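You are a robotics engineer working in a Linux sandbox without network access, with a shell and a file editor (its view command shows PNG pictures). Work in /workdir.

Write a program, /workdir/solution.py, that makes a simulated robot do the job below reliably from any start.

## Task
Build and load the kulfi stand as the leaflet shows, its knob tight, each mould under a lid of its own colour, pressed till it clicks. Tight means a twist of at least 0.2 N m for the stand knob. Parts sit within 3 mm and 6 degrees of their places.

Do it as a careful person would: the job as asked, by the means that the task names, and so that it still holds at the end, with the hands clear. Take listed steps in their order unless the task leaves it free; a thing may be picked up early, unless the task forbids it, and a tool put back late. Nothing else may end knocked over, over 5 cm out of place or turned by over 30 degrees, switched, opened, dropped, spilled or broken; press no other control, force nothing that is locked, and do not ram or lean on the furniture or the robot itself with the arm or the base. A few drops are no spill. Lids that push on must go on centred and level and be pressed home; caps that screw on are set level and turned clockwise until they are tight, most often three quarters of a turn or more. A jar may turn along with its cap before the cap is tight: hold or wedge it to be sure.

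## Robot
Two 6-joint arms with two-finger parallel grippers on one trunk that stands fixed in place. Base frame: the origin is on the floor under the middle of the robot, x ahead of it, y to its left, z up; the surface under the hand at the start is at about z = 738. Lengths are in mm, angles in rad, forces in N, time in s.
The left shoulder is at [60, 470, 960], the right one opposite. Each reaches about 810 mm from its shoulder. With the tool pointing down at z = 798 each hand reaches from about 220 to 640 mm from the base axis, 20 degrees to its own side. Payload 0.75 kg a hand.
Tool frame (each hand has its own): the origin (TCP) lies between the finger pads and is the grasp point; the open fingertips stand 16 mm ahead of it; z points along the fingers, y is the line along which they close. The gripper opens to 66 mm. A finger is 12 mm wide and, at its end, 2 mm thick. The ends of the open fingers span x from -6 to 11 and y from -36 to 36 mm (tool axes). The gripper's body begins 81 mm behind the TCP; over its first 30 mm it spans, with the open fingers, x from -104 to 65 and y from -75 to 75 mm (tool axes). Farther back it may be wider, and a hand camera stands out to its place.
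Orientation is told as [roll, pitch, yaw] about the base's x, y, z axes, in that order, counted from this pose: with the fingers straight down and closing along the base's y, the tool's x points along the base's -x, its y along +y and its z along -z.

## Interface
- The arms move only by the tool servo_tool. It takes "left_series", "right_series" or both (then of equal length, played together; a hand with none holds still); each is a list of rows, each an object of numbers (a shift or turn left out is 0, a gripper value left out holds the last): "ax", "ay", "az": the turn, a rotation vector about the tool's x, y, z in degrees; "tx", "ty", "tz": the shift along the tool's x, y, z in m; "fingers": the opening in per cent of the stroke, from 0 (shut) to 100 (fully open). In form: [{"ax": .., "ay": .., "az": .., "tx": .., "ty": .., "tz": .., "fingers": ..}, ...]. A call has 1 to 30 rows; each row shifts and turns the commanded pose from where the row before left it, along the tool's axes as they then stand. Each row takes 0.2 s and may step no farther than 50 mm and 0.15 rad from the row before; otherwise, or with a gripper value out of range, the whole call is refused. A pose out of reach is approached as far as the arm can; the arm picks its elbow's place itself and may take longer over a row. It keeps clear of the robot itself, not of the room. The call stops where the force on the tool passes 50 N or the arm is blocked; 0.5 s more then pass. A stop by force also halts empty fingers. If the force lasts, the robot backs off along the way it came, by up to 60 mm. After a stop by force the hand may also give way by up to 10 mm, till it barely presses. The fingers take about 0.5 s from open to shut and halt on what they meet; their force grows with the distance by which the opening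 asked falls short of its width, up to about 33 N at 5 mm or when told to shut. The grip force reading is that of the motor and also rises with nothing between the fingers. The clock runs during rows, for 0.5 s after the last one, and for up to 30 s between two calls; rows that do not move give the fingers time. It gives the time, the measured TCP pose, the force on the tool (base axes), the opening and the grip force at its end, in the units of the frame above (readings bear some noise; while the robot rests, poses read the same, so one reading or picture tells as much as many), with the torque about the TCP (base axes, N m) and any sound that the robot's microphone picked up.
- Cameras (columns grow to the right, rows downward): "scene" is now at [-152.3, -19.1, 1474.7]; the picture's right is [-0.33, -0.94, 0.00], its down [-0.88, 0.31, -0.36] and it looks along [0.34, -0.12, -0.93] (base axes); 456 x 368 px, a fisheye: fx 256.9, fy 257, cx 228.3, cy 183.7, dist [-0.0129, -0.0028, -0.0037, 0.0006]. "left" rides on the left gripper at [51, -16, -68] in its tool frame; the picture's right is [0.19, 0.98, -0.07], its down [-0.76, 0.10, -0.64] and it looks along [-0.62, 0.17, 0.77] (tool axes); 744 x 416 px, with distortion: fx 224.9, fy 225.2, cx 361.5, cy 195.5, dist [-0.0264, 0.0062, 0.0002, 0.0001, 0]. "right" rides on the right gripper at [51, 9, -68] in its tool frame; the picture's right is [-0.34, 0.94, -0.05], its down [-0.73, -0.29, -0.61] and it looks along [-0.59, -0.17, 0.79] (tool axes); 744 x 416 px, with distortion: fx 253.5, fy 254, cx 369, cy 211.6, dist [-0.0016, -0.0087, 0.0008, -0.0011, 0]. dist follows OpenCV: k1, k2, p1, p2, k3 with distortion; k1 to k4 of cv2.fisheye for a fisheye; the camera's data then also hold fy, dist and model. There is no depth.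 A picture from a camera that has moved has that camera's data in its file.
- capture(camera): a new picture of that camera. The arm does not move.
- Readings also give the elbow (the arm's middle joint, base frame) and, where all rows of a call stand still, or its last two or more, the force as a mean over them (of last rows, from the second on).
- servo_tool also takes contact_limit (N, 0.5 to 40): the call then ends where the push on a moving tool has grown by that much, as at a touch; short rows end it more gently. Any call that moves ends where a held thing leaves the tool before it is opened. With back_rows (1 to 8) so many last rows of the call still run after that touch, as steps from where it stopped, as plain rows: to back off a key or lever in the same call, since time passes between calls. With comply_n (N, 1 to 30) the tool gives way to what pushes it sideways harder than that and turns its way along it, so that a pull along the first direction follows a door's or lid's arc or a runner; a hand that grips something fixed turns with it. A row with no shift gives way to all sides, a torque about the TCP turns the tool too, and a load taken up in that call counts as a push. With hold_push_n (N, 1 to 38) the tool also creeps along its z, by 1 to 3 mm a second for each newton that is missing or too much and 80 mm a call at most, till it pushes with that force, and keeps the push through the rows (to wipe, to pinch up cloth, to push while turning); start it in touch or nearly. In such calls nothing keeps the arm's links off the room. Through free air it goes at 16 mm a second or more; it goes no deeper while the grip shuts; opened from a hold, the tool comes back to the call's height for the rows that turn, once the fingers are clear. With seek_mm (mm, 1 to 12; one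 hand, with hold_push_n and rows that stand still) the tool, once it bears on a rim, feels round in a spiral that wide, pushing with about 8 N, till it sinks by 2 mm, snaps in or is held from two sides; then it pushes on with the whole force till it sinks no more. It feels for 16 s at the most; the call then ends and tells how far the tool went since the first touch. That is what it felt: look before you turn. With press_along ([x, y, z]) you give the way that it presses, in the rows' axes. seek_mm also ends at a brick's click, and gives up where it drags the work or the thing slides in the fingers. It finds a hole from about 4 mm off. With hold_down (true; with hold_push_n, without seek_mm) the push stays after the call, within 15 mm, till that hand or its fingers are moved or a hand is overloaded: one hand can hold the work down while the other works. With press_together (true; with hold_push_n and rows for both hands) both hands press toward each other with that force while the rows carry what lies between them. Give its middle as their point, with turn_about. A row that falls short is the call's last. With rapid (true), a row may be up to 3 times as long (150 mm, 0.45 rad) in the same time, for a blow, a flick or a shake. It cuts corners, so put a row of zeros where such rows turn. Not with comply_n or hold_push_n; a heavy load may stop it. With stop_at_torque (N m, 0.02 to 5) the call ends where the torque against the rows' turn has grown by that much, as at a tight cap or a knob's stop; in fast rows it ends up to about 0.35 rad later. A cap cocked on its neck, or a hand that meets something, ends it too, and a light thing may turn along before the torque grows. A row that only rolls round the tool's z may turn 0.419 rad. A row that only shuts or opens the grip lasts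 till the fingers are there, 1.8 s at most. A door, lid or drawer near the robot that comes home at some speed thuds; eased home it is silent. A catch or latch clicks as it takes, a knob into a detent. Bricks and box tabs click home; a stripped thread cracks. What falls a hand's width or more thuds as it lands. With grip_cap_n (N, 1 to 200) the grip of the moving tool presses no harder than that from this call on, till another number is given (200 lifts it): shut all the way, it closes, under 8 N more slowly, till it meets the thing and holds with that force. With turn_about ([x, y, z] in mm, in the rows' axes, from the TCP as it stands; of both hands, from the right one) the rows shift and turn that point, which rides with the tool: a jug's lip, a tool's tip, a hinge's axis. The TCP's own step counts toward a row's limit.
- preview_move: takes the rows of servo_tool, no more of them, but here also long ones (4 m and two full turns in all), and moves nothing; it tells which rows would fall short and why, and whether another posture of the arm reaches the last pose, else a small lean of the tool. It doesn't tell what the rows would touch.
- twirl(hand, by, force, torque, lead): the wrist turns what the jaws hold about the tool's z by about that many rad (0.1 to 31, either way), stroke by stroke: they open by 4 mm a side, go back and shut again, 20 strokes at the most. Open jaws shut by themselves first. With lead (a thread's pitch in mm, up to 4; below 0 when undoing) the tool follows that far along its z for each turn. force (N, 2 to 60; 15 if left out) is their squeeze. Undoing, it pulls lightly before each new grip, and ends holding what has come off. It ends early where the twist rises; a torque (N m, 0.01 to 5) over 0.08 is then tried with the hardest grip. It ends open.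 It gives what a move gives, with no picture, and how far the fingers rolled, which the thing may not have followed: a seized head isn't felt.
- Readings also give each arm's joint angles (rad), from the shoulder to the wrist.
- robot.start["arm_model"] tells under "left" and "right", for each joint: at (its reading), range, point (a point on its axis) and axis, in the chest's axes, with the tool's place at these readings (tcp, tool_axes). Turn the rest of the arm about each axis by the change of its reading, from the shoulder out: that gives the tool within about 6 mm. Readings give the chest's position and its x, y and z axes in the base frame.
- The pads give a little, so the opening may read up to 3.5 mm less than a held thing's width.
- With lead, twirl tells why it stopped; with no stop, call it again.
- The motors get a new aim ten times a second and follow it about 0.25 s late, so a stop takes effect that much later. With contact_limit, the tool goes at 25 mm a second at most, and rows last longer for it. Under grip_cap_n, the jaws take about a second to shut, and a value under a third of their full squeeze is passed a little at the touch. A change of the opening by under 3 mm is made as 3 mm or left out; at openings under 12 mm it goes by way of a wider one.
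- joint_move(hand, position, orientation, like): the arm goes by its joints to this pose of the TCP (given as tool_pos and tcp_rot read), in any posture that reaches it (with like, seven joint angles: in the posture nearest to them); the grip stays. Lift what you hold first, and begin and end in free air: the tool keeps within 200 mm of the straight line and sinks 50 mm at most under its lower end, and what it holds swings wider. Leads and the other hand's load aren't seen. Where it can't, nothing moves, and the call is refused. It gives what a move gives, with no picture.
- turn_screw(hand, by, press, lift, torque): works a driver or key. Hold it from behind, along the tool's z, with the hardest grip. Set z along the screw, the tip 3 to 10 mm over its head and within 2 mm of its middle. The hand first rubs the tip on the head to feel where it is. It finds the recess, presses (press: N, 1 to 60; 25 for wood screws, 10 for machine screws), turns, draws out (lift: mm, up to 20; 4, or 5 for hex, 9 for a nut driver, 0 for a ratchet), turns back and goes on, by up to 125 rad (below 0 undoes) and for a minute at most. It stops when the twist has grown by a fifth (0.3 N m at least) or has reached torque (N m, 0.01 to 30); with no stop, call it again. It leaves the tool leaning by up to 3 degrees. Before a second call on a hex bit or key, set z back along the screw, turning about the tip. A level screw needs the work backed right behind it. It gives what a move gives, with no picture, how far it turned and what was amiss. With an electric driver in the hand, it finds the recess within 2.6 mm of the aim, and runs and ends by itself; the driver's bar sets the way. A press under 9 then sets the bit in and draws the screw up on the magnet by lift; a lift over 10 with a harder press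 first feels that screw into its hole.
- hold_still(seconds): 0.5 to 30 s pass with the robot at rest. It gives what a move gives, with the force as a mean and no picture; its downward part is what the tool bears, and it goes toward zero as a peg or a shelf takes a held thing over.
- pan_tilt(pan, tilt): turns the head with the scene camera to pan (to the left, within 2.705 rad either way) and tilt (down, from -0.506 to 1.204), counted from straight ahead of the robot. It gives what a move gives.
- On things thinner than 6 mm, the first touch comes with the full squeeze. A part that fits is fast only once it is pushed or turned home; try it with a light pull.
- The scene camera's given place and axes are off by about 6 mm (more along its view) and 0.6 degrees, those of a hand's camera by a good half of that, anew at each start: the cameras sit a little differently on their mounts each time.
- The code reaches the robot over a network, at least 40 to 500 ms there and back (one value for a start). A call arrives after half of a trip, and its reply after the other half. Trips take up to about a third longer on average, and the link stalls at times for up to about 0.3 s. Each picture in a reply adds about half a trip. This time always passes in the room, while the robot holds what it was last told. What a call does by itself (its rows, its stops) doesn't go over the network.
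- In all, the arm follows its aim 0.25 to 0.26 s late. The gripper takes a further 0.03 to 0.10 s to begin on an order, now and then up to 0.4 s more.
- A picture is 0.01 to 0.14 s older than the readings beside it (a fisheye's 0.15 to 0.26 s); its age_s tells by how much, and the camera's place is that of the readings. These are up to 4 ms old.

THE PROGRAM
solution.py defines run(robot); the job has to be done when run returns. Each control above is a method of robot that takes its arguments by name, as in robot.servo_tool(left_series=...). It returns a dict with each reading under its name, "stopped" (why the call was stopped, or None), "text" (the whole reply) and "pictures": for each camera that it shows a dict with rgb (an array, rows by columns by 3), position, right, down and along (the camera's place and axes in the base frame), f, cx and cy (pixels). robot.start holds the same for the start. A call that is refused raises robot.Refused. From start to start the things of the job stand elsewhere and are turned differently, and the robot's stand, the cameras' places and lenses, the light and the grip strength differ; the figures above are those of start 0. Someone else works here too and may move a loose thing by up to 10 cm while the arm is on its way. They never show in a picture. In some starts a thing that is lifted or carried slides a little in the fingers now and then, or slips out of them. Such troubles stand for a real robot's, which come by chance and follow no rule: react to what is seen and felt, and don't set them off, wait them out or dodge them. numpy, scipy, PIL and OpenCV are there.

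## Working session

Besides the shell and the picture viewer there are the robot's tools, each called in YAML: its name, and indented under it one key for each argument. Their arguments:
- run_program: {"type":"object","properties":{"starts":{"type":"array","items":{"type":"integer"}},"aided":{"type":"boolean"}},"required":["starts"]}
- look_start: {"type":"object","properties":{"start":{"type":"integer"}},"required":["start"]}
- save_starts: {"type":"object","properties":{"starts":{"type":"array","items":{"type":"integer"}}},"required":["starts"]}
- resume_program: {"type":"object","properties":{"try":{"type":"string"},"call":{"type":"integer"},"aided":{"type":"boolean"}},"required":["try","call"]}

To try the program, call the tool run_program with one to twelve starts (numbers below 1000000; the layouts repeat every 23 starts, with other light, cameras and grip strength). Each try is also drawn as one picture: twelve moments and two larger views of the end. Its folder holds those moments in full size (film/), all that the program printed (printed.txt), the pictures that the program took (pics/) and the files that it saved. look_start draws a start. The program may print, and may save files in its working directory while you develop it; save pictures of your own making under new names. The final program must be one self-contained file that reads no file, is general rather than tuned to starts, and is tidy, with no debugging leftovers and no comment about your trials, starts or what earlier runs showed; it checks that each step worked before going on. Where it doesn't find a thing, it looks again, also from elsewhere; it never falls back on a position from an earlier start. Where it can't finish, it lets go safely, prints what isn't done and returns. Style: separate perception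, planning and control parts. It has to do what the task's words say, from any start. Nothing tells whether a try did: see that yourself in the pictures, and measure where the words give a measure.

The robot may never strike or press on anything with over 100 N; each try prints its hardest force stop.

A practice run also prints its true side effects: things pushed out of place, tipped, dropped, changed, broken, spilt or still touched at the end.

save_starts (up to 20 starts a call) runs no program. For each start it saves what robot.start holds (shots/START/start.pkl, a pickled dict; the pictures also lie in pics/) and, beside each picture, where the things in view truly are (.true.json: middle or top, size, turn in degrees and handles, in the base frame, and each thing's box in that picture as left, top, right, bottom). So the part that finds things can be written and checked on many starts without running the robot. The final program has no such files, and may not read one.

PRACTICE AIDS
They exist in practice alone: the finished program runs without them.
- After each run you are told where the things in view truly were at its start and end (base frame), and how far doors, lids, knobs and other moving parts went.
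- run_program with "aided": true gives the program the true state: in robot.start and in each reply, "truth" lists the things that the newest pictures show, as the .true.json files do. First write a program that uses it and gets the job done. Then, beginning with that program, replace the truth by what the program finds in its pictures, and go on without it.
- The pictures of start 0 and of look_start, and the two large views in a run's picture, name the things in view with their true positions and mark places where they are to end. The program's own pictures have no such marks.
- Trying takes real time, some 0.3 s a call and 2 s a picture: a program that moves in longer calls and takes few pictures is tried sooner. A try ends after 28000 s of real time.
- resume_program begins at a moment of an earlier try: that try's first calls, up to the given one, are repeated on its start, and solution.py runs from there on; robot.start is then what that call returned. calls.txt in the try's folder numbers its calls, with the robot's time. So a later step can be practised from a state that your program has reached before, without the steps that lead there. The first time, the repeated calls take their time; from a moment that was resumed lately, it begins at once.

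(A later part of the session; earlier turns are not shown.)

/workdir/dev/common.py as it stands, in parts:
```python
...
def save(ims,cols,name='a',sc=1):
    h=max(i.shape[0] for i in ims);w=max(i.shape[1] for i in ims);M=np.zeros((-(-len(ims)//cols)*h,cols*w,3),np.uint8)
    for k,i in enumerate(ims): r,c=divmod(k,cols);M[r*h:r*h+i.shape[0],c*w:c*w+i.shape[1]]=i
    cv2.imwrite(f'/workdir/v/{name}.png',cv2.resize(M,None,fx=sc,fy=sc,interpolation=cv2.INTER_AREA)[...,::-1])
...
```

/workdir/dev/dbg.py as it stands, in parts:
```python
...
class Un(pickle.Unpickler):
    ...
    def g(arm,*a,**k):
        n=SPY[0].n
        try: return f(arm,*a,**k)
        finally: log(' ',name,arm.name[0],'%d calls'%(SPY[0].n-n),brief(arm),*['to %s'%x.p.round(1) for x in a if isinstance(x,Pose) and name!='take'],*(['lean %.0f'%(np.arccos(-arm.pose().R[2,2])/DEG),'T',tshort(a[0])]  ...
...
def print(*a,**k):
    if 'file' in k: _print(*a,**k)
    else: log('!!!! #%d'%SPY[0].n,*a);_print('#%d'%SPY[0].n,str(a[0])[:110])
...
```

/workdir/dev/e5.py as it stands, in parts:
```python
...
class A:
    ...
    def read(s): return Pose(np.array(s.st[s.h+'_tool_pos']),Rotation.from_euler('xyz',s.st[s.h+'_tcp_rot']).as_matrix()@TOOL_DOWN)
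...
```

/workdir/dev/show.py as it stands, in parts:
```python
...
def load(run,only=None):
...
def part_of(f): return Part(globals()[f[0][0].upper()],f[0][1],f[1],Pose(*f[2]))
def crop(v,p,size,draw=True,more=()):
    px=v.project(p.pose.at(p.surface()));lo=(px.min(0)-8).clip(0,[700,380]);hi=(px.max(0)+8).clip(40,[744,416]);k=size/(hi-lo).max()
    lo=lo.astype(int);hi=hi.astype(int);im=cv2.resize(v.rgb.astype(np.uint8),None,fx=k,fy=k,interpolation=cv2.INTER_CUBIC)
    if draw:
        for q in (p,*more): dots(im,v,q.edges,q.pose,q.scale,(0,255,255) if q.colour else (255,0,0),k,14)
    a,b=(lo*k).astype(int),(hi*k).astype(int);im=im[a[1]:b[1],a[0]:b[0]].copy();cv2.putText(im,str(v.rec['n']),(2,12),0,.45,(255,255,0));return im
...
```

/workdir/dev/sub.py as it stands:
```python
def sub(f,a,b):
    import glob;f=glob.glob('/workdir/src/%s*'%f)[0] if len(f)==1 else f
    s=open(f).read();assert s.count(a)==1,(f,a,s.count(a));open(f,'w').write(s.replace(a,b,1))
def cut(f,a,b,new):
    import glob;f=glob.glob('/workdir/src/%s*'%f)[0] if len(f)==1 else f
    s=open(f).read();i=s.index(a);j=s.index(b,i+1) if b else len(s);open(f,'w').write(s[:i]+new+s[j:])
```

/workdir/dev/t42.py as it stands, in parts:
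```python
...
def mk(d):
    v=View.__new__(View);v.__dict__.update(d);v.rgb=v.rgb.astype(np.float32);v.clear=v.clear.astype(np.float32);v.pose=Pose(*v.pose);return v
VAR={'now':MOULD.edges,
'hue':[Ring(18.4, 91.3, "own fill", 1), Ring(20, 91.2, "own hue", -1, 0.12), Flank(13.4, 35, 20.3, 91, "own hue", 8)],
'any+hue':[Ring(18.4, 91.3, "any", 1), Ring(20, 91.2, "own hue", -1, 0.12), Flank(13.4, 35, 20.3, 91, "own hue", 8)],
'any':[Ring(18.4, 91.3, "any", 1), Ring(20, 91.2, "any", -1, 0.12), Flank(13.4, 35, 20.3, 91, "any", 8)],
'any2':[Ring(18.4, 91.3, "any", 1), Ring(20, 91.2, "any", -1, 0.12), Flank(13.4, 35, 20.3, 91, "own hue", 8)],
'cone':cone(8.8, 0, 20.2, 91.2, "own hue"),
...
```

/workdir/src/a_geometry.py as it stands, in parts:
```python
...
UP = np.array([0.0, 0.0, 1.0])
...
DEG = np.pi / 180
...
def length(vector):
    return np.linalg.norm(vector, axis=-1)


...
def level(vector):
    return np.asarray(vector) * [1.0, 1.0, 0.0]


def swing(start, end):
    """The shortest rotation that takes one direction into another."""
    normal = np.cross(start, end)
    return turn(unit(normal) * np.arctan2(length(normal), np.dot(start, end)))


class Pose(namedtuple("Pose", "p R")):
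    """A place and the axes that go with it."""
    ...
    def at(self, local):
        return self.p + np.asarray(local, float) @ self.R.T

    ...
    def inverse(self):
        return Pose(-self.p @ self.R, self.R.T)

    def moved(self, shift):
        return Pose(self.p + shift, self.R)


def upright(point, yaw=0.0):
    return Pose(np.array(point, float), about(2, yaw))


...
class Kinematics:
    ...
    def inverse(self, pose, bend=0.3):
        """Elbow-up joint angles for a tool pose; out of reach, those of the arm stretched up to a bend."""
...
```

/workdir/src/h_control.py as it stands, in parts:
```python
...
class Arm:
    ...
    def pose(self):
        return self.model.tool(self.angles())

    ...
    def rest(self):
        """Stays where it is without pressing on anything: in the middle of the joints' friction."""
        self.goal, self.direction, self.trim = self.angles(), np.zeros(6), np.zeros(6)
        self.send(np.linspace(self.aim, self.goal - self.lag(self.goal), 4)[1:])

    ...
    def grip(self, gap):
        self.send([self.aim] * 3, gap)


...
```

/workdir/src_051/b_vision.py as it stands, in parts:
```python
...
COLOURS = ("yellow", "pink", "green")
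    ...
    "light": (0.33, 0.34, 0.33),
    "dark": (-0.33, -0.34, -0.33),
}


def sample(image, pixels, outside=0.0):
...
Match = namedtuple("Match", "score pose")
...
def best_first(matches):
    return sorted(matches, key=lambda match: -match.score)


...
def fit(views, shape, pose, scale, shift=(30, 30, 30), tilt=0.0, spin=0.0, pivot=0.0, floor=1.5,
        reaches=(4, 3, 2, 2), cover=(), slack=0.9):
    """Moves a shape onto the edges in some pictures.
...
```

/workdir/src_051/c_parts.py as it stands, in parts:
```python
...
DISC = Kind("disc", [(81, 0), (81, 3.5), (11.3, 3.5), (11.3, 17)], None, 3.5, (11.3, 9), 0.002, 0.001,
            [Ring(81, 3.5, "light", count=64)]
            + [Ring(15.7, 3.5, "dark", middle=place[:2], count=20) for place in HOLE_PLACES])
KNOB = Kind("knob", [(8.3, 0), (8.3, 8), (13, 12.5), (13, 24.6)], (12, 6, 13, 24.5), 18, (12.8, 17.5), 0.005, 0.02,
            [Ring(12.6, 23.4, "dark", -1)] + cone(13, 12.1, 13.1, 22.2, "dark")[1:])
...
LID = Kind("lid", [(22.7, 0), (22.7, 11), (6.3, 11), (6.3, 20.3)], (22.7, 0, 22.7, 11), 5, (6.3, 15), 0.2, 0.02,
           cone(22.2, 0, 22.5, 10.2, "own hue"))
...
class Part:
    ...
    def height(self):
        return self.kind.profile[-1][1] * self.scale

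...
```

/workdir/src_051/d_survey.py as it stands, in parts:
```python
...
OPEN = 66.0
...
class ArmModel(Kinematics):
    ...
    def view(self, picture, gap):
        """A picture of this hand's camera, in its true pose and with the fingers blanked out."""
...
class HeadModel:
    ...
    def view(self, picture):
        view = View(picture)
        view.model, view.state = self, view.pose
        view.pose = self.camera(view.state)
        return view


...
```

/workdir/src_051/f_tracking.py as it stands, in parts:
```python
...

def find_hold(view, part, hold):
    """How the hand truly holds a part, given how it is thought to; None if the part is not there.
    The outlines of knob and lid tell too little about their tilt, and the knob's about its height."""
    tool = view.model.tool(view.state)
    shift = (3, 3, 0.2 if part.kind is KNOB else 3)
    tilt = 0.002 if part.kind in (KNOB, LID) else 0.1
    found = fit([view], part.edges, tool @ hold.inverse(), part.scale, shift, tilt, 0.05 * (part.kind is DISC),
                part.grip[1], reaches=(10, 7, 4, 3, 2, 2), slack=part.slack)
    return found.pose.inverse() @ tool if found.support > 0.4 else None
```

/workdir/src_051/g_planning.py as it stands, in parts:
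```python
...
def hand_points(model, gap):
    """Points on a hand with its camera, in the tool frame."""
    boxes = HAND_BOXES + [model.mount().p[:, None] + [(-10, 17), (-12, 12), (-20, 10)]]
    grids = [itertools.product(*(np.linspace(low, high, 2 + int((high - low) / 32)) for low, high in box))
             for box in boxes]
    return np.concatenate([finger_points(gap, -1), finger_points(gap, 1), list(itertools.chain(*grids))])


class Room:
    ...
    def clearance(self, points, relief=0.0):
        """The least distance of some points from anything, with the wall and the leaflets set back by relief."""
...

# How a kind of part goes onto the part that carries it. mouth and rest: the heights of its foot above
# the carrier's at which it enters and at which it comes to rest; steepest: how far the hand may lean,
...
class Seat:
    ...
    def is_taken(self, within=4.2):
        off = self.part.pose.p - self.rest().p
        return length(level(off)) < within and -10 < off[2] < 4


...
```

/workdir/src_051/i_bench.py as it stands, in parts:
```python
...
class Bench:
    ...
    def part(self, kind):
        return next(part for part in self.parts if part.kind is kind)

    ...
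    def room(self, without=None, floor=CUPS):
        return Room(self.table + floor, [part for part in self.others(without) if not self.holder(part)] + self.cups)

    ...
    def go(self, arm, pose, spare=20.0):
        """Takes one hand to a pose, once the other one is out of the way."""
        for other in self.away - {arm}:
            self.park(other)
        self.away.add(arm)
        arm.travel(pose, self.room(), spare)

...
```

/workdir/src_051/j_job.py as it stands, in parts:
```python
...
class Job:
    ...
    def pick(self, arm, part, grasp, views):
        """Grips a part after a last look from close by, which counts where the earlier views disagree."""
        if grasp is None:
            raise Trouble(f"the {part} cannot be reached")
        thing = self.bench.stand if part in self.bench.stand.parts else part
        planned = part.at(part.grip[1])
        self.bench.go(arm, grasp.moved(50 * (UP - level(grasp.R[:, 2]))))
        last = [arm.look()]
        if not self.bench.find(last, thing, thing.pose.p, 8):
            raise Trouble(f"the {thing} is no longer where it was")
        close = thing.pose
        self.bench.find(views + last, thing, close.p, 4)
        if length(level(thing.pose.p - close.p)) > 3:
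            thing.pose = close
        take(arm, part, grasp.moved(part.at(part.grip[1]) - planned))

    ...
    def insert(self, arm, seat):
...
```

View /workdir/v/a.png

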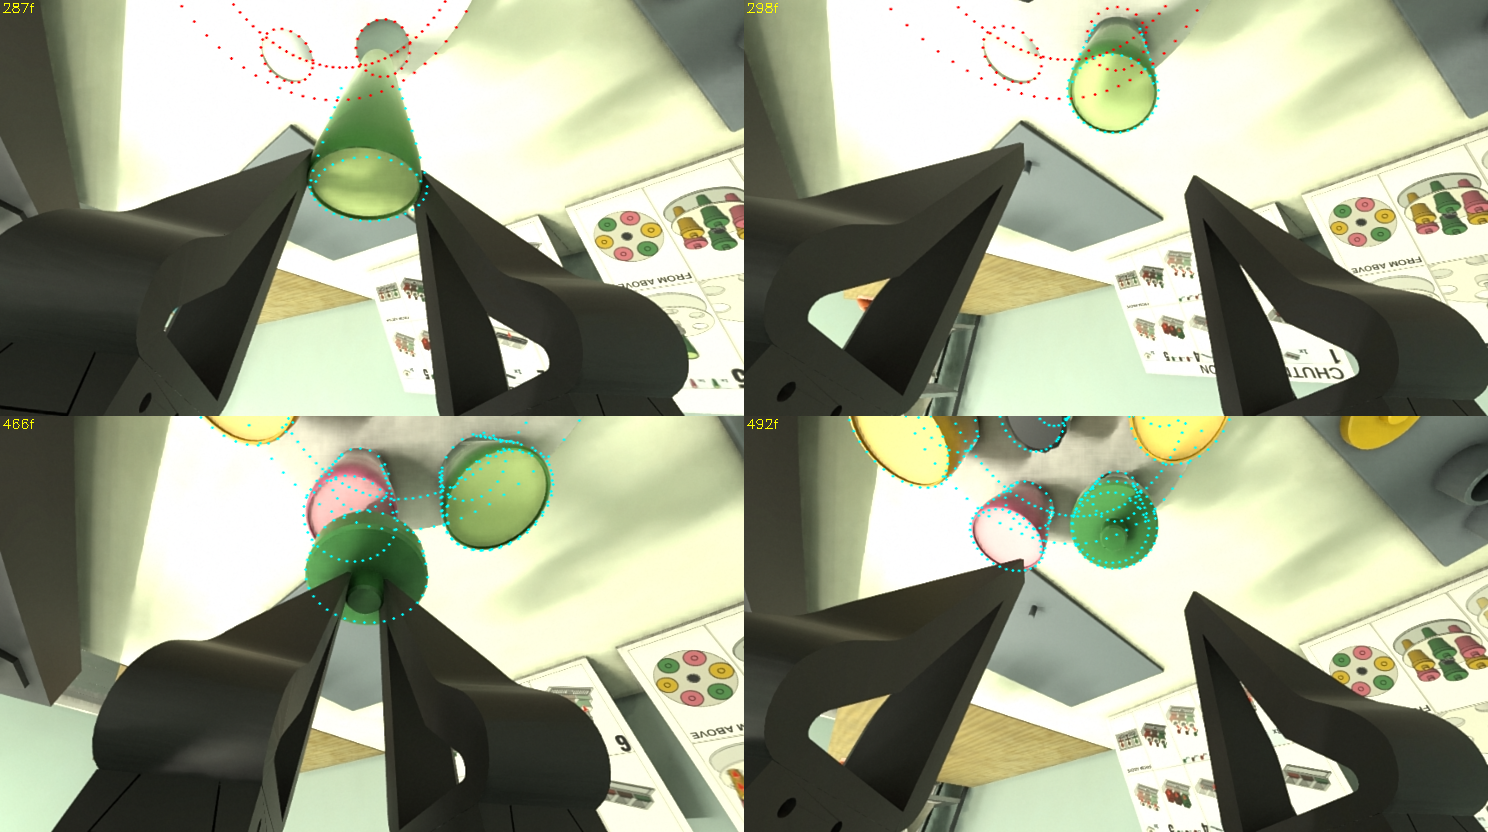

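```bash
cd /workdir/dev && cat > t47.py <<'E'
from t42 import *
out=[];ims=[]
for run,n,f,p,d,dz,vd in D:
    v=mk(vd);part=part_of(f);v.rec=dict(n=n)
    E=[e._replace(channel=e.channel.replace('own',part.colour)) for e in VAR['any+hue']]
    for lift in (0,7):
        G=[fit([v],E,upright(p-d+(lift-s)*UP),part.scale,(3,3,3),0.1,0,80,reaches=(10,7,4,3,2,2)) for s in (0,4,8)]
        k=np.argmax([g.support-0.04*i for i,g in enumerate(G)]);g=G[k]
        if lift==0:
            g0=g
            out.append([g.support,g.pose.p[2]-(p-d)[2],length(g.pose.R[:2,2])/DEG,np.nan if dz is None else dz+g.pose.p[2]-p[2]])
            if k and length(g.pose.p-G[0].pose.p)>1:
                print(run,n,[(round(x.support,2),(x.pose.p-(p-d)).round(1)) for x in G]);part.pose=g.pose;ims.append(crop(v,part,300))
        else: out[-1]+=[length(G[0].pose.p-g0.pose.p),length(g.pose.p-g0.pose.p)]
r=np.array(out)
for j,nm in enumerate(['sup','dz','tilt','rest','slid7 single','slid7 multi']): print('   ',nm,np.nanpercentile(r[:,j],[0,2,10,50,90,98,100]),'sd %.2f'%np.nanstd(r[:,j]))
save(ims,6)
E
python t47.py
```

```text
040_start156 312 [(np.float64(0.76), array([ 1.8, -1.1, -0.6])), (np.float64(0.81), array([ 4. , -3.5, -0.7])), (np.float64(0.47), array([ 10.6,  -8.3, -19.5]))]
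040_start156 453 [(np.float64(0.75), array([ 1.7, -1.1, -0.5])), (np.float64(0.81), array([ 2.2, -2.4, -0.4])), (np.float64(0.43), array([  7.5,  -6.1, -14.5]))]
045_start174 548 [(np.float64(0.65), array([ 0.8, -2.6, -0.5])), (np.float64(0.9), array([ 2.6, -0.1, -0.6])), (np.float64(0.51), array([ 5.7, -2.2, -6.9]))]
052_start187 287 [(np.float64(0.62), array([-2.1, -1.3, -6.5])), (np.float64(0.87), array([ 1.4, -1.5, -6.6])), (np.float64(0.87), array([ 1.5, -1.6, -6.6]))]
    sup [0.68 0.7  0.77 0.85 0.92 0.97 1.  ] sd 0.06
    dz [-8.03 -2.1  -1.11 -0.26  0.49  1.44  6.03] sd 1.09
    tilt [0.04 0.09 0.23 0.72 1.64 2.92 4.29] sd 0.69
    rest [-4.61 -2.79 -2.03 -1.05 -0.14  0.44  1.46] sd 0.79
    slid7 single [ 0.08  0.12  0.18  7.24 13.44 16.38 18.72] sd 4.87
    slid7 multi [0.01 0.02 0.04 0.09 0.22 1.59 6.67] sd 0.60
```

View /workdir/v/a.png

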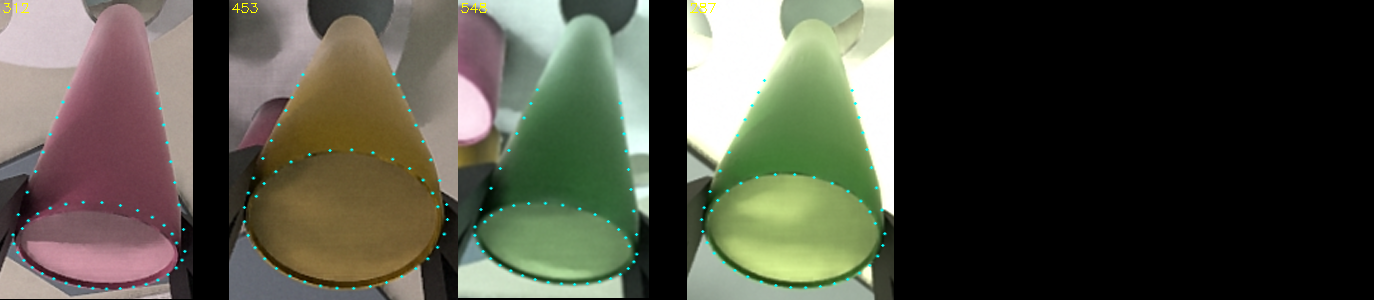

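```bash
cd /workdir/dev && cat > t48.py <<'E'
from show import *
import re,os
out={};ims=[]
for run in sorted(os.listdir('/workdir/runs')):
    if run[:3] not in('032','036','040','041','045','050','051','052') or not os.path.exists(f'/workdir/runs/{run}/views.pkl'): continue
    L=open(f'/workdir/runs/{run}/out.txt').read().split('\n');want={}
    for i,l in enumerate(L):
        m=re.match(r'  fit find_hold (\w+ lid|tube|disc|knob) \[(\d+)\] sup (\S+) seen \S+ p \[(.*?)\] d \[(.*?)\]',l)
        if m and L[i-1].startswith('  take'): want[int(m[2])]=np.array(m[4].split(),float),np.array(m[5].split(),float)
    if not want: continue
    V,M=load(run,list(want))
    for n,(p,d) in want.items():
        if n not in V: continue
        v=V[n];part=part_of(v.rec['fits'][0])
        if part.pose.R[2,2]<.9: continue
        R=swing(part.pose.R[:,2],UP)@part.pose.R
        shift=(3,3,0.2 if part.kind is KNOB else 3);tilt=0.002 if part.kind in (KNOB,LID) else .1
        for lift in (0,5):
            G=[fit([v],part.edges,Pose(p-d+(lift-s)*UP,R),part.scale,shift,tilt,.05*(part.kind is DISC),part.grip[1],reaches=(10,7,4,3,2,2),slack=part.slack) for s in (0,4,8)]
            k=np.argmax([g.support-0.06*i for i,g in enumerate(G)]);g=G[k]
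            if lift==0:
                g0=g;row=[g.support,g.pose.p[2]-(p-d)[2],length(level(g.pose.p-(p-d)))]
                if k and length(g.pose.p-G[0].pose.p)>.7 or abs(row[1])>3:
                    print(run,n,part,[(float(round(x.support,2)),(x.pose.p-(p-d)).round(1)) for x in G]);part.pose=g.pose;ims.append(crop(v,part,260))
            else: out.setdefault(part.kind.name,[]).append(row+[length(G[0].pose.p-g0.pose.p),length(g.pose.p-g0.pose.p)])
for k,r in out.items():
    r=np.array(r);print(k,len(r))
    for j,nm in enumerate(['sup','dz','dxy','slid single','slid multi']): print('   ',nm,np.nanpercentile(r[:,j],[0,2,10,50,90,98,100]))
save(ims,6)
E
python t48.py
```

```text
041_start142 749 green lid [(0.96, array([ 0.7,  0.2, -3.4])), (0.96, array([ 0.8,  0.1, -3.6])), (0.96, array([ 0.8,  0.1, -3.7]))]
045_start174 141 tube [(0.55, array([ 1.7,  0. , -1.2])), (0.7, array([ 1.1,  0.9, -0.9])), (0.19, array([ 5.1, -1.5, -6.5]))]
050_start194 630 pink lid [(0.96, array([ 0.9,  0.9, -5.7])), (0.96, array([ 0.9,  0.9, -5.8])), (0.96, array([ 0.9,  0.8, -5.9]))]
051_start200 562 pink lid [(0.96, array([ 0.9, -0.2, -4. ])), (0.96, array([ 0.9, -0.2, -4. ])), (0.96, array([ 0.9, -0.2, -4.1]))]
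052_start184 779 yellow lid [(0.74, array([0.5, 0.8, 0.7])), (0.78, array([0.5, 0.7, 0. ])), (0.86, array([ 0.7,  0.6, -0.7]))]
tube 47
    sup [0.58 0.65 0.79 0.93 0.98 1.   1.  ]
    dz [-1.89 -1.52 -0.27  0.82  1.33  1.5   1.78]
    dxy [0.14 0.18 0.42 1.04 1.63 3.11 3.52]
    slid single [0.1  0.11 0.13 0.21 6.31 9.33 9.35]
    slid multi [0.01 0.02 0.03 0.18 0.25 1.71 2.06]
disc 50
    sup [0.51 0.54 0.65 0.77 0.85 0.88 0.89]
    dz [-0.84 -0.71 -0.65 -0.14  0.31  0.43  0.49]
    dxy [0.18 0.26 0.34 1.01 2.02 2.41 2.74]
    slid single [0.04 0.05 0.06 0.07 0.1  3.99 6.27]
    slid multi [0.01 0.01 0.05 0.07 0.08 0.1  0.21]
knob 48
    sup [0.36 0.62 0.73 0.91 1.   1.   1.  ]
    dz [-0.26 -0.1   0.06  0.15  0.23  0.27  0.3 ]
    dxy [0.23 0.25 0.41 0.9  1.66 2.56 3.  ]
    slid single [ 4.85  4.9   5.    5.25  5.7   6.11 10.23]
    slid multi [ 0.93  0.96  0.99  1.06  1.78  5.57 10.23]
lid 217
    sup [0.32 0.68 0.79 0.95 1.   1.   1.  ]
    dz [-5.74 -2.14 -1.47 -0.52  0.3   0.79  1.57]
    dxy [0.09 0.17 0.31 0.79 1.54 2.06 2.3 ]
    slid single [0.03 0.06 0.09 0.15 0.26 0.48 2.45]
    slid multi [0.03 0.05 0.09 0.15 0.26 0.48 2.45]
```

View /workdir/v/a.png

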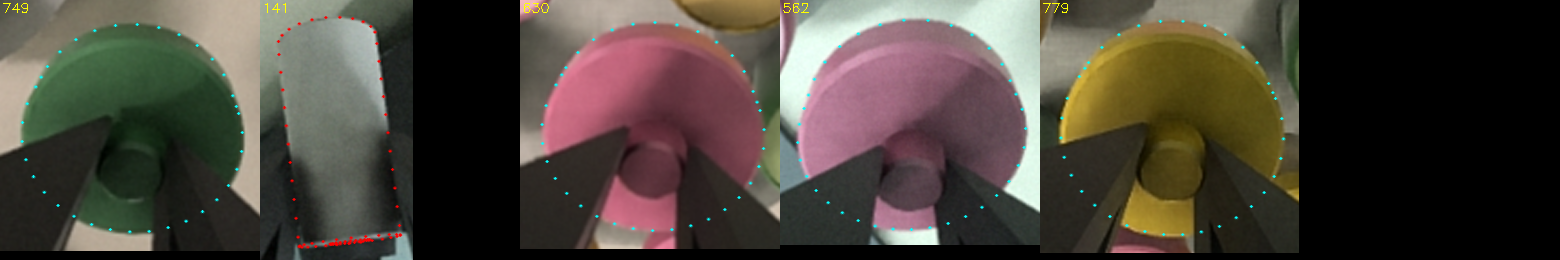

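```bash
cd /workdir && cp -r src src_052 && cat > /tmp/e.py <<'E'
import sys;sys.path.insert(0,'/workdir/dev')
from sub import *
cut('f','def find_hold(',None,'''def find_hold(view, part, hold):
    """How the hand truly holds a part, which may have slid down in it; None if the part is not there.
    The outlines of knob and lid tell too little about their tilt, and the knob's about its height."""
    tool = view.model.tool(view.state)
    shape = [edge._replace(channel=IN_SHADE.get(edge.channel, edge.channel)) for edge in part.edges]
    shift = (3, 3, 0.2 if part.kind is KNOB else 3)
    tilt = 0.002 if part.kind in (KNOB, LID) else 0.1
    matches = []
    for slide in (0, 4, 8):
        found = fit([view], shape, (tool @ hold.inverse()).moved(-slide * UP), part.scale, shift, tilt,
                    0.05 * (part.kind is DISC), part.grip[1], reaches=(10, 7, 4, 3, 2, 2), slack=part.slack)
        matches.append(Match(found.support - 0.015 * slide, found.pose))
    best = best_first(matches)[0]
    return best.pose.inverse() @ tool if best.score > 0.4 else None


''')
sub('b','''    "dark": (-0.33, -0.34, -0.33),
}
''','''    "dark": (-0.33, -0.34, -0.33),
}
IN_SHADE = {colour: colour + " hue" for colour in COLOURS} | {colour + " fill": "any" for colour in COLOURS}
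''')
sub('g','''        off = self.part.pose.p - self.rest().p
        return length(level(off)) < within and -10 < off[2] < 4
''','''        """Whether the part's foot is at its place, and its top above its foot."""
        off, lean = self.part.pose.p - self.rest().p, self.part.height * self.part.pose.R[:, 2]
        return max(length(level(off)), length(level(lean))) < within and -10 < off[2] < 4
''')
sub('g','''# How a kind of part goes onto''','''def approach(model, room, grasp):
    """The tool pose for a last look before a grasp: above it, and as far behind it as there is room."""
    poses = [grasp.moved(50 * UP - back * level(grasp.R[:, 2])) for back in (50, 25, 0)]
    return max(poses, key=lambda pose: min(room.clearance(pose.at(hand_points(model, OPEN))), 8))


# How a kind of part goes onto''')
sub('j','''        self.bench.go(arm, grasp.moved(50 * (UP - level(grasp.R[:, 2]))))
''','''        self.bench.go(arm, approach(arm.model, self.bench.room(part, 0), grasp))
''')
E
python /tmp/e.py; cat dev/t35.py; sed -n '/===== 5/,/===== 6/p' runs/052_start185/out.txt | cut -c1-170 | grep -v "sup 0.[0-4]" | grep -v "recognise stand"
```

```text
from common import *
import json
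from multiprocessing import Pool
def one(seed):
    rng=np.random.default_rng(seed);s=seed%23
    st=pickle.load(open(f'/workdir/shots/{s}/start.pkl','rb'))
    T=[t for t in json.load(open(glob.glob(f'/workdir/shots/{s}/pics/*scene.true.json')[0]))['things'] if 'board' not in t['name']]
    L,R=ArmModel(st,'left'),ArmModel(st,'right');P=true_parts(T);g=lambda k:next(p for p in P if p.kind is k);base=g(BASE);z=base.pose.p[2];S=Stand(base)
    oth=lambda *q:[p for p in P if p not in q]
    cups=[Part(CUP,None,q.scale,q.pose) for q in P if q.kind is MOULD]
    S.pose=stand_place(L,R,S,oth(base),14)
    def do(seat): seat.part.pose=seat.rest();S.parts.append(seat.part)
    for k in (TUBE,DISC,KNOB): do(Seat(g(k),base))
    near=lambda k,c:min((p for p in oth(*S.parts) if p.kind is k and p.colour==c),key=lambda p:length(p.pose.p-L.shoulder))
    n=rng.integers(6);order=list(rng.permutation(COLOURS))*2;H=loading_holes(g(DISC),L)
    for c,h in list(zip(order,H))[:n]: do(Seat(near(MOULD,c),g(DISC),h))
    seat=Seat(near(MOULD,order[n]),g(DISC),H[n]);p=seat.part;home=p.pose.p
    for _ in range(5000):
        tilt=rng.choice([83,83,83,60,113]);p.pose=p.resting(home+level(rng.normal(0,45,3)),about(2,rng.uniform(0,7))@about(1,tilt*DEG))
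        hs=np.arange(0,92,6.);pts=np.concatenate([p.pose.at(p.scale*(heading(np.arange(12)*np.pi/6)*(8.8+h*.122)+UP*h)) for h in hs])
        c=Room(z,oth(p)+cups).clearance(pts)
        if c>0 and (tilt==83 or Room(0,cups).clearance(pts)<2): break
    def plan(room):
        p.grip=MOULD.grip
        if plan_grasp(L,room,p,[seat.rest()]): return 'direct'
        tg=lying_poses(p,spare_places(p,oth(p),z))
        for m in (L,R):
          for p.grip in FALLEN['mould'].grips:
            if G:=plan_grasp(m,room,p,tg,150):
                hold=p.pose.inverse()@G;keep=p.pose;p.pose=next(q for t in tg if (q:=best_spin(m,room,p,t,hold)));p.grip=MOULD.grip
                ok=any(plan_grasp(a,room,p,[seat.rest()]) for a in (L,R));p.pose=keep
                return 'shift' if ok else 'shift+?'
    r=plan(Room(z,oth(p)+cups))
    r2=r or plan(Room(z,[q for q in oth(p) if q.kind is not MOULD or q in S.parts]+cups))
    return s,n,tilt,p.at(50)[:2].round(),round(bearing(p.pose.R[:,2])/DEG),r,r2
with Pool(2) as pool: X=pool.map(one,range(40))
print(Counter(x[-2:] for x in X))
for x in X:
    if not x[-2]: print(*x)
===== 5 pink mould t=649
  fit recognise pink mould [308, 311] sup 0.95 seen 1.00 p [644.8 359.4 755.5] d [-0.5  0.3  0.1] ax [-0.  0.]
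  fit recognise pink mould [314] sup 0.84 seen 1.00 p [644.1 359.9 755.3] d [-2.   0.5 -0.2] ax [ 0.4 -0.3]
  fit recognise pink mould [308, 311, 314] sup 0.91 seen 1.00 p [644.6 359.9 755.3] d [-0.2 -0.1  0. ] ax [ 0.1 -0.3]
  settle #316 tries 1 [ 0.31  0.32 -0.73] trim [0. 0. 0. 0. 0. 0.]
  take l 4 calls #318 [644.6 359.9 755.3] gap 37.8 M 0.05 Fz 5 lean 15 T None
   #319 servo_tool: stopped in row 6 (left hand): the held thing left the tool; the commanded pose is now the measured one
!!!! #319 Fitting the pink mould: stopped in row 6 (left hand): the held thing left the tool; the commanded pose is now the measured one.
  fit recognise pink mould [332, 335] sup 0.75 seen 0.83 p [627.  384.1 768.7] d [-4.   1.9  9.4] ax [50.6 26.7]
  fit recognise pink mould [332, 335] sup 0.76 seen 0.84 p [627.1 384.1 768.7] d [-3.9  1.9  9.5] ax [50.5 26.9]
  fit recognise pink mould [339] sup 0.76 seen 0.64 p [631.2 378.3 762.2] d [ 1.5 -3.  -6.5] ax [47.  31.1]
  fit recognise pink mould [332, 335, 339] sup 0.58 seen 0.77 p [627.4 384.2 767.7] d [-3.8  4.5  5.5] ax [50.6 26.3]
  settle #342 tries 2 [ 0.34 -0.37 -0.27] trim [ 0. -4.  1. -2.  1. -3.]
  take l 5 calls #344 [631.2 378.3 762.2] gap 37.2 M 0.06 Fz 5 lean 29 T None
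  fit find_hold pink mould [348] sup 0.70 seen 0.92 p [247.4 401.4 790.7] d [0.6 2.7 5. ] ax [57.2 -1.9]
   #368 servo_tool: left hand out of reach, approached as far as the arm can: row 13 (row 13: joint 6 at its end (1 is at the shoulder); short by 18.0 mm and 0.017 rad)
!!!! #368 Fitting the pink mould: a pose was out of reach.
  fit recognise pink mould [378, 381] sup 0.73 seen 0.58 p [246.6 396.7 757.4] d [-0.9  1.7  6.9] ax [57.1 -3.1]
  fit recognise pink mould [384, 387] sup 0.67 seen 0.06 p [468.3 371.9 750.1] d [-1.7  1.9 -0.4] ax [-1.2  0.1]
  fit recognise pink mould [384, 387] sup 1.00 seen 0.06 p [458.7 407.7 758.2] d [-1.3  0.2 -1.1] ax [-10.1 -55.9]
  fit recognise pink mould [384, 387] sup 1.00 seen 0.08 p [461.2 407.  758.5] d [ 1.2 -0.5 -0.7] ax [-18.2 -53.8]
  fit recognise pink mould [384, 387] sup 1.00 seen 0.12 p [454.5 406.3 768.4] d [ 2.  -1.2  9.1] ax [  5.1 -57. ]
  fit recognise pink mould [384, 387] sup 0.94 seen 0.13 p [467.8 396.4 807.2] d [ 2.8 -6.1 21. ] ax [-21.5 -47.6]
  fit recognise pink mould [384, 387] sup 0.78 seen 0.14 p [463.4 403.7 768.2] d [ -1.6   1.2 -18. ] ax [-19.6 -53.8]
  fit recognise pink mould [384, 387] sup 0.85 seen 0.10 p [462.9 403.  766.7] d [ 0.4 -2.   8.2] ax [-17.9 -51.2]
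  fit recognise pink mould [384, 387] sup 0.82 seen 0.13 p [465.6 401.4 780. ] d [ 3.1 -3.6 21.5] ax [-22.5 -51.6]
  fit recognise pink mould [384, 387] sup 1.00 seen 0.08 p [527.9 372.3 772.3] d [-4.6  2.3 13.8] ax [-47.2 -28.9]
  fit recognise pink mould [384, 387] sup 0.64 seen 0.08 p [454.9 403.8 760.2] d [-0.1 -1.2  3. ] ax [  6.9 -44. ]
  fit recognise pink mould [384, 387] sup 0.60 seen 0.08 p [454.9 404.4 757. ] d [-0.1 -0.6 -0.2] ax [ 28.  -32.7]
  fit recognise pink mould [384, 387] sup 0.52 seen 0.50 p [725.7 469.4 826.1] d [ 3.2 -0.6 -2.7] ax [37.9 -3.4]
  fit recognise pink mould [396, 399] sup 0.55 seen 0.69 p [629.6 282.3 756. ] d [-22.9 -17.7   5.5] ax [9.1 6.6]
  fit recognise pink mould [402, 405] sup 0.50 seen 0.50 p [709.5 186.7 812.5] d [9.5 9.2 2.4] ax [37.2 36.7]
  fit recognise pink mould [402, 405] sup 0.63 seen 0.91 p [766.5  51.8 788.2] d [ 39.   -0.7 -21.9] ax [50.6 -8.9]
  fit recognise pink mould [416, 419] sup 0.52 seen 0.23 p [227.  -14.  779.3] d [-0.5 11.  -6.9] ax [-56.2 -10.6]
  fit recognise pink mould [416, 419] sup 0.71 seen 0.23 p [237.7 -38.2 830.2] d [-2.3  1.8  1.4] ax [15.2 36.1]
  fit recognise pink mould [422, 425] sup 0.58 seen 0.50 p [ 726.1 -111.   821.5] d [-1.4 -8.5 11.4] ax [49.6  3.7]
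  fit recognise pink mould [422, 425] sup 0.55 seen 0.50 p [ 724.8 -111.5  822.1] d [-2.7  6.  12. ] ax [49.7  4. ]
  fit recognise pink mould [422, 425] sup 0.50 seen 0.50 p [ 730.8 -131.6  820.9] d [ 8.3 -6.6 10.8] ax [46.8 17.1]
  fit recognise pink mould [422, 425] sup 0.53 seen 0.58 p [ 708.9 -134.4  825.6] d [-1.1  0.6 -3.2] ax [43.9  6.4]
  fit recognise pink mould [428, 431] sup 0.50 seen 0.22 p [ 724.4 -288.5  751.8] d [-3.1 -1.   1.3] ax [ 3.5 -0.3]
!!!! #431 Fitting the pink mould: the pink mould was not found.
  fit recognise pink mould [454, 457] sup 0.52 seen 0.92 p [718.3  69.5 832.8] d [-9.2  4.5  4.1] ax [44.4 -6.2]
  fit recognise pink mould [470, 473] sup 0.71 seen 0.49 p [661.6 285.9 752.6] d [ 4.1 -4.1  2.2] ax [-13.    2.5]
  fit recognise pink mould [476, 479] sup 0.61 seen 0.61 p [658.8 284.1 755.2] d [-2.9 -1.7  2.6] ax [-12.2   3.9]
  fit recognise pink mould [482, 485] sup 0.62 seen 0.32 p [390.4   3.6 753.1] d [-7.1  3.6  2.6] ax [-12.7   3.6]
  fit recognise pink mould [482, 485] sup 0.60 seen 0.04 p [238.7 122.6 753.1] d [ 8.7 -9.9 -4. ] ax [-36.1 -20.6]
  fit recognise pink mould [498] sup 0.67 seen 0.12 p [603.2 361.4 750.6] d [0.7 3.9 0.1] ax [-13.    2.4]
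  fit recognise pink mould [498] sup 0.67 seen 0.83 p [497.3 356.6 730.5] d [  7.3  -3.4 -20. ] ax [-1.8  1.9]
  fit recognise pink mould [509, 512] sup 0.55 seen 0.17 p [351.9 -51.6 809.9] d [ 4.4  3.4 -0.2] ax [17.5 48.2]
  fit recognise pink mould [509, 512] sup 0.69 seen 0.12 p [374.6  -1.7 756.9] d [-2.9  0.8 -0.3] ax [-28.5  32.7]
  fit recognise pink mould [509, 512] sup 0.65 seen 0.15 p [372.9  -1.2 755.3] d [ 0.4  6.3 -1.8] ax [-26.8  33.6]
  fit recognise pink mould [509, 512] sup 1.00 seen 0.09 p [298.9 -78.3 831.2] d [ 3.9 -0.8  2.4] ax [12.3 37.3]
  fit recognise pink mould [517] sup 0.72 seen 1.00 p [413.6 393.8 733.8] d [  8.6  -1.2 -16.7] ax [-1.4  1.6]
  fit recognise pink mould [517] sup 0.67 seen 1.00 p [463.5 369.5 736.4] d [  8.5   2.  -14.1] ax [-1.5  1.5]
  fit recognise pink mould [520, 523] sup 0.55 seen 0.82 p [473.5 394.2 827.7] d [  2.4 -14.6  -1.1] ax [ 27.1 -26.3]
  fit recognise pink mould [528] sup 0.50 seen 1.00 p [ 252.8 -497.   762.7] d [2.8 0.5 3.5] ax [  6.7 -56.5]
  fit recognise pink mould [528] sup 0.50 seen 1.00 p [ 252.9 -497.   762.7] d [-4.6  0.5  3.4] ax [  6.6 -56.5]
  fit recognise pink mould [528] sup 0.52 seen 1.00 p [ 243.8 -505.4  770.6] d [-6.2 -5.4 11.4] ax [56.8 -5. ]
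  fit recognise pink mould [528] sup 0.53 seen 1.00 p [ 248.4 -497.2  781.6] d [-1.6  0.3 -4.7] ax [  9.8 -56.1]
  fit recognise pink mould [528] sup 0.53 seen 1.00 p [ 248.3 -497.2  782.1] d [-1.7  0.3 -4.1] ax [  9.7 -56.2]
  fit recognise pink mould [528] sup 0.52 seen 1.00 p [ 245.  -498.2  796.2] d [ -5.    1.8 -13.9] ax [ 11.4 -54.5]
  fit recognise pink mould [528] sup 0.50 seen 1.00 p [ 253.6 -498.5  759.7] d [-3.9  1.5  1.2] ax [  3.2 -53. ]
!!!! #528 Fitting the pink mould: the pink mould was not found.
  fit recognise pink mould [539, 542] sup 0.52 seen 0.77 p [470.4 390.7 820.2] d [-13.2 -35.6  10.1] ax [ 33.3 -21.5]
  fit recognise pink mould [545, 548] sup 0.80 seen 0.77 p [247.2 398.  754.5] d [ 1.1  4.3 -4.8] ax [56.7 -3.8]
  fit recognise pink mould [545, 548] sup 0.79 seen 0.77 p [247.2 398.1 754.4] d [-1.3 -5.7 -4.8] ax [56.7 -3.8]
  fit recognise pink mould [551, 554] sup 0.77 seen 0.69 p [247.5 397.8 754.1] d [0.  0.3 3.6] ax [56.9 -3.3]
  fit recognise pink mould [557] sup 1.00 seen 1.00 p [247.  387.5 770.9] d [ -3.  -15.   20.4] ax [56.1  7. ]
  fit recognise pink mould [560, 563] sup 0.50 seen 0.18 p [515.4 328.9 803.2] d [-2.1 -6.1 43.9] ax [-38.8  37.9]
  fit recognise pink mould [560, 563] sup 1.00 seen 0.09 p [516.7 377.9 759.2] d [-3.3  0.4 -0.1] ax [  2.4 -56.8]
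  fit recognise pink mould [560, 563] sup 0.63 seen 0.15 p [459.3 406.8 758. ] d [-0.7 -0.7 -1.2] ax [-12.  -55.6]
  fit recognise pink mould [560, 563] sup 0.68 seen 0.19 p [515.  329.  825.2] d [-2.5 -6.  39. ] ax [-35.6  35.6]
  fit recognise pink mould [560, 563] sup 0.64 seen 0.21 p [476.  393.1 798.2] d [ 3.5 -4.4 12. ] ax [-38.1 -38.8]
  fit recognise pink mould [560, 563] sup 1.00 seen 0.12 p [518.7 369.4 809. ] d [ 3.7 -5.6 22.8] ax [  3.3 -51.8]
  fit recognise pink mould [560, 563] sup 0.71 seen 0.18 p [511.4 330.1 833.5] d [-3.6 -7.4 23.4] ax [-32.7  34.5]
  fit recognise pink mould [560, 563] sup 0.52 seen 0.50 p [730.5 536.2 807.1] d [ 5.5  3.7 -3. ] ax [47.8 22.6]
  fit recognise pink mould [560, 563] sup 0.50 seen 0.20 p [475.7 390.  815.8] d [ 0.7 -2.5  5.7] ax [-22.6 -43.9]
  fit recognise pink mould [560, 563] sup 0.57 seen 0.21 p [478.2 389.2 810.4] d [-1.8  1.7  0.3] ax [-36.6 -36. ]
  fit recognise pink mould [560, 563] sup 0.50 seen 0.22 p [465.8 401.5 770.5] d [ 3.3 -3.5 12. ] ax [-19.1 -51.5]
  fit recognise pink mould [560, 563] sup 0.50 seen 0.15 p [438.6 402.2 756.6] d [ 1.1  7.2 -0.6] ax [ 22.5 -35.5]
  fit recognise pink mould [560, 563] sup 0.72 seen 0.19 p [499.5 332.  848.9] d [ 2.  -8.  20.2] ax [-24.   32.3]
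  fit recognise pink mould [560, 563] sup 0.74 seen 0.17 p [498.9 331.1 846.1] d [ -3.6 -13.9  17.3] ax [-24.   33.3]
  fit recognise pink mould [560, 563] sup 0.52 seen 0.19 p [472.9 386.2 829.4] d [-2.1  1.2  0.6] ax [  1.3 -42.7]
  fit recognise pink mould [566, 569] sup 0.62 seen 0.30 p [627.9 284.  794.5] d [  5.4   6.5 -15.6] ax [52.4 17. ]
  fit recognise pink mould [578, 581] sup 0.56 seen 0.83 p [734.2 197.8 797.3] d [ 34.2  20.3 -12.8] ax [37.6 33.8]
  fit recognise pink mould [578, 581] sup 0.64 seen 0.50 p [732.1  57.7 812. ] d [4.6 5.2 2. ] ax [51.1 -1.5]
  fit recognise pink mould [578, 581] sup 0.52 seen 0.67 p [743.   46.1 803.1] d [15.5  1.1 -7. ] ax [50.9  7.4]
  fit recognise pink mould [586, 589] sup 0.82 seen 0.13 p [227.  -34.3 790.9] d [ 2.  -6.8  4.7] ax [-55.2 -10.3]
  fit recognise pink mould [586, 589] sup 0.53 seen 0.11 p [224.6 -33.7 788.5] d [-0.4 -6.2  2.3] ax [-54.8  11.9]
  fit recognise pink mould [586, 589] sup 0.64 seen 0.08 p [224.5 -25.6 783.6] d [-0.5  1.9 -2.6] ax [-50.1 -26.8]
  fit recognise pink mould [586, 589] sup 0.50 seen 0.15 p [211.8 -57.4 810.1] d [ 1.8  0.1 -0. ] ax [-1.5 51. ]
  fit recognise pink mould [586, 589] sup 0.54 seen 0.10 p [224.1 -45.4 808.7] d [-3.4  9.6 -1.4] ax [-46.5 -22.4]
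  fit recognise pink mould [586, 589] sup 0.62 seen 0.10 p [221.  -43.1 808.4] d [ 1.  -3.1 -1.7] ax [-50.5   9.6]
  fit recognise pink mould [586, 589] sup 0.78 seen 0.17 p [212.8 -40.  828.3] d [ 2.8  5.  -0.5] ax [-1.8 43.2]
  fit recognise pink mould [586, 589] sup 0.57 seen 0.05 p [214.9 -39.4 831.3] d [-0.1 -1.9  2.5] ax [-40.   -4.5]
  fit recognise pink mould [592, 595] sup 1.00 seen 0.02 p [ 428.1 -113.7  759.1] d [ 0.6  1.3 -0.1] ax [-56.9  -0.7]
  fit recognise pink mould [592, 595] sup 0.67 seen 0.50 p [ 725.4 -121.9  816.7] d [-2.1  0.6  6.6] ax [50.9  7.2]
  fit recognise pink mould [598, 601] sup 0.55 seen 0.50 p [726.4 -69.7 829.5] d [-1.5 -0.3  0.8] ax [27.9 28.9]
  fit recognise pink mould [604] sup 0.50 seen 1.00 p [ 249.9 -488.3  762.8] d [-0.1  6.7  3.6] ax [56.9 -3.5]
  fit recognise pink mould [604] sup 0.52 seen 1.00 p [ 257.1 -476.2  764.5] d [-2.9  6.3  7.3] ax [  2.1 -44.7]
  fit recognise pink mould [604] sup 0.50 seen 1.00 p [ 250.9 -479.7  774.3] d [-6.6 15.3 17.1] ax [47.  14.2]
  fit recognise pink mould [604] sup 0.70 seen 1.00 p [ 246.9 -438.4  829.1] d [-0.6  1.6  0.3] ax [ 13.6 -38.6]
!!!! #610 Fitting the pink mould: the pink mould was not found.
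  fit recognise pink mould [624, 627] sup 0.60 seen 0.08 p [730.4 -33.3 810.1] d [ 2.5 -1.4 -0. ] ax [38.3 33.9]
  fit recognise pink mould [624, 627] sup 0.64 seen 0.19 p [737.8 -38.3 796.7] d [  9.9 -21.5 -13.3] ax [37.1 39.9]
  fit recognise pink mould [624, 627] sup 0.50 seen 0.20 p [740.8 -40.2 801.2] d [ 18.  -33.3  -8.9] ax [35.5 40.3]
  fit recognise pink mould [624, 627] sup 0.55 seen 0.08 p [737.2 -44.8 811.4] d [ 9.4 -2.9  1.3] ax [32.6 39.6]
  fit recognise pink mould [624, 627] sup 0.60 seen 0.08 p [732.3  -1.9 833.3] d [7.  2.5 4.6] ax [37.9 13. ]
  fit recognise pink mould [624, 627] sup 0.55 seen 0.08 p [736.5 -14.7 834. ] d [8.7 2.2 5.2] ax [34.1 21.2]
  fit recognise pink mould [630, 633] sup 0.71 seen 0.50 p [755.5 -26.4 808.9] d [27.7 -4.5 -1.2] ax [35.4 35.9]
  fit recognise pink mould [636, 639] sup 0.67 seen 0.06 p [740.1  59.7 816.1] d [12.   1.1  7.2] ax [34.4 36. ]
  fit recognise pink mould [636, 639] sup 0.62 seen 0.06 p [722.5  69.7 760.6] d [-5.5  6.2  1.3] ax [47.3 31.8]
  fit recognise pink mould [636, 639] sup 0.71 seen 0.05 p [726.1  60.6 788.7] d [3.  2.  2.5] ax [43.9 35.3]
  fit recognise pink mould [636, 639] sup 0.71 seen 0.05 p [713.4  80.7 790. ] d [ 5.4 -0.4  3.8] ax [52.2 21.4]
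  fit recognise pink mould [636, 639] sup 0.71 seen 0.05 p [720.8  74.7 786.6] d [0.2 1.1 0.4] ax [49.  28.1]
  fit recognise pink mould [636, 639] sup 0.57 seen 0.05 p [728.7  75.7 812.8] d [ 5.6 -0.4  2.8] ax [43.6 26.5]
  fit recognise pink mould [636, 639] sup 0.67 seen 0.06 p [733.5  62.9 813.8] d [5.4 1.8 3.8] ax [38.6 33.3]
  fit recognise pink mould [636, 639] sup 0.67 seen 0.05 p [721.5  85.3 815.4] d [6.  1.7 5.3] ax [47.2 18.3]
  fit recognise pink mould [636, 639] sup 0.67 seen 0.05 p [739.2  48.3 816.5] d [11.1  2.2  6.5] ax [32.5 39.4]
  fit recognise pink mould [636, 639] sup 0.57 seen 0.05 p [737.1  82.4 835.3] d [9.1 3.8 6.5] ax [35.3 19.5]
  fit recognise pink mould [650, 653] sup 0.50 seen 0.33 p [729.8  62.3 813.3] d [ 2.3 -2.7  3.2] ax [48.8 -7.8]
  fit recognise pink mould [650, 653] sup 0.58 seen 0.50 p [738.1  58.7 808.5] d [10.6  6.2 -1.6] ax [50.6 -5.4]
  fit recognise pink mould [650, 653] sup 0.62 seen 0.50 p [745.2  74.7 811.1] d [17.7  2.2  1. ] ax [ 45.1 -20.8]
  fit recognise pink mould [670, 673] sup 0.65 seen 0.17 p [354.7 -54.7 812.5] d [-0.3  0.3  2.4] ax [10.4 49.1]
  fit recognise pink mould [670, 673] sup 0.62 seen 0.22 p [239.  -40.3 830.1] d [-1.  -0.3  1.4] ax [13.4 37.6]
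  fit recognise pink mould [678, 681] sup 0.53 seen 0.19 p [451.2 343.5 747.7] d [  8.7 -16.5  -2.8] ax [-4.6 10.6]
  fit recognise pink mould [678, 681] sup 0.55 seen 0.43 p [535.4 348.3 760.6] d [2.9 5.8 1.4] ax [-51.8  23.6]
  fit recognise pink mould [678, 681] sup 0.59 seen 0.25 p [538.1 363.2 756.6] d [ 0.6 10.7 -2.7] ax [-54.5 -15.8]
  fit recognise pink mould [678, 681] sup 0.56 seen 0.50 p [616.1 297.4 841.3] d [-8.9  2.4 12.6] ax [37.7 -7.2]
  fit recognise pink mould [678, 681] sup 0.60 seen 0.36 p [638.5 298.8 817.7] d [  6.   -3.7 -11.1] ax [ 37.5 -24.8]
  fit recognise pink mould [678, 681] sup 0.56 seen 0.48 p [616.2 297.4 841.4] d [-6.3  9.9 12.6] ax [38.1 -7. ]
  fit recognise pink mould [700] sup 0.58 seen 1.00 p [256.9 401.7 777.4] d [-13.1  -0.8  26.9] ax [ 48.7 -10.6]
  fit recognise pink mould [700] sup 0.50 seen 0.21 p [439.2 389.4 773.3] d [ 19.2 -13.1  22.8] ax [ 36.  -14.6]
  fit recognise pink mould [700] sup 0.72 seen 0.27 p [514.4 370.4 782. ] d [39.4 -2.1 31.5] ax [ 28.4 -19.5]
  fit recognise pink mould [700] sup 0.72 seen 1.00 p [419.3 409.1 737.3] d [  6.8   4.1 -13.2] ax [-0.7 -4.4]
  fit recognise pink mould [703, 706] sup 0.68 seen 0.33 p [349.6 405.5 806.1] d [ 5.3 13.9 19.9] ax [-52.7  12. ]
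!!!! #710 Fitting the pink mould: the pink mould is no longer where it was.
  fit recognise pink mould [720, 723] sup 0.50 seen 0.53 p [439.9 378.4 758.8] d [ 5.2 -7.1 -0.4] ax [ 55.  -15.9]
  fit recognise pink mould [720, 723] sup 0.77 seen 0.44 p [243.9 393.5 768.6] d [ -5.8  12.9 -41.5] ax [57.2 -0.3]
  fit recognise pink mould [726] sup 0.79 seen 1.00 p [246.8 397.5 753. ] d [ -1.1   4.1 -15.6] ax [56.3 -3.8]
  fit recognise pink mould [720, 723, 726] sup 0.69 seen 0.64 p [247.1 397.4 754.3] d [-0.4 -0.8  1.4] ax [56.5 -3.5]
  settle #730 tries 3 [ 0.09 -0.2  -0.1 ] trim [ 1.  1.  7. -2.  1.  1.]
  take l 6 calls #732 [247.1 397.4 754.3] gap 37.2 M 0.05 Fz 4 lean 38 T None
  fit find_hold pink mould [736] sup 0.66 seen 0.71 p [335.9 -42.6 821.6] d [-0.1 -5.9 -0.1] ax [1.5 5.8]
  fit find_hold pink mould [751] sup 0.62 seen 0.65 p [334.  -35.4 823.7] d [-0.3  0.7  1.6] ax [-0. -2.]
  settle #752 tries 1 [ 0.17 -1.3   2.14] trim [0. 0. 0. 0. 0. 0.]
  lower l 4 calls #756 [335.8 -37.9 754.5] gap 37.0 M 0.10 Fz 8 to [334.4 -36.7 755.1]
  fit recognise pink mould [761] sup 0.69 seen 0.90 p [336.2 -34.2 754.5] d [ 2.8  4.  -0.6] ax [-2.2 -2.8]
  done None None
CK 6 761 t=2019
===== 6 green mould t=2124
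```

```bash
cd /workdir && grep -c "" runs/052_start185/calls.txt; sed -n '349,388p' runs/052_start185/calls.txt | cut -c1-110; python dev/show.py 052_start185 744 2 378f 381f 384f 387f 557f 560f
```

```text
1132
349 758.5 s servo_tool
350 765.1 s servo_tool
351 771.8 s servo_tool
352 778.5 s servo_tool
353 785.1 s servo_tool
354 791.7 s servo_tool
355 798.3 s servo_tool
356 805.0 s servo_tool
357 811.6 s servo_tool
358 818.3 s servo_tool
359 825.0 s servo_tool
360 831.6 s servo_tool
361 838.2 s servo_tool
362 844.9 s servo_tool
363 851.1 s servo_tool
364 852.3 s servo_tool
365 853.7 s servo_tool
366 857.4 s servo_tool
367 858.8 s servo_tool
368 862.1 s servo_tool
369 868.8 s servo_tool
370 873.6 s servo_tool
371 874.5 s joint_move
372 874.6 s capture
373 879.1 s servo_tool
374 880.0 s joint_move
375 880.1 s capture
376 889.4 s servo_tool
377 890.3 s joint_move
378 890.4 s capture
379 893.9 s servo_tool
380 894.7 s joint_move
381 894.8 s capture
382 899.2 s servo_tool
383 900.0 s joint_move
384 900.2 s capture
385 903.6 s servo_tool
386 904.4 s joint_move
387 904.5 s capture
388 926.3 s servo_tool
```

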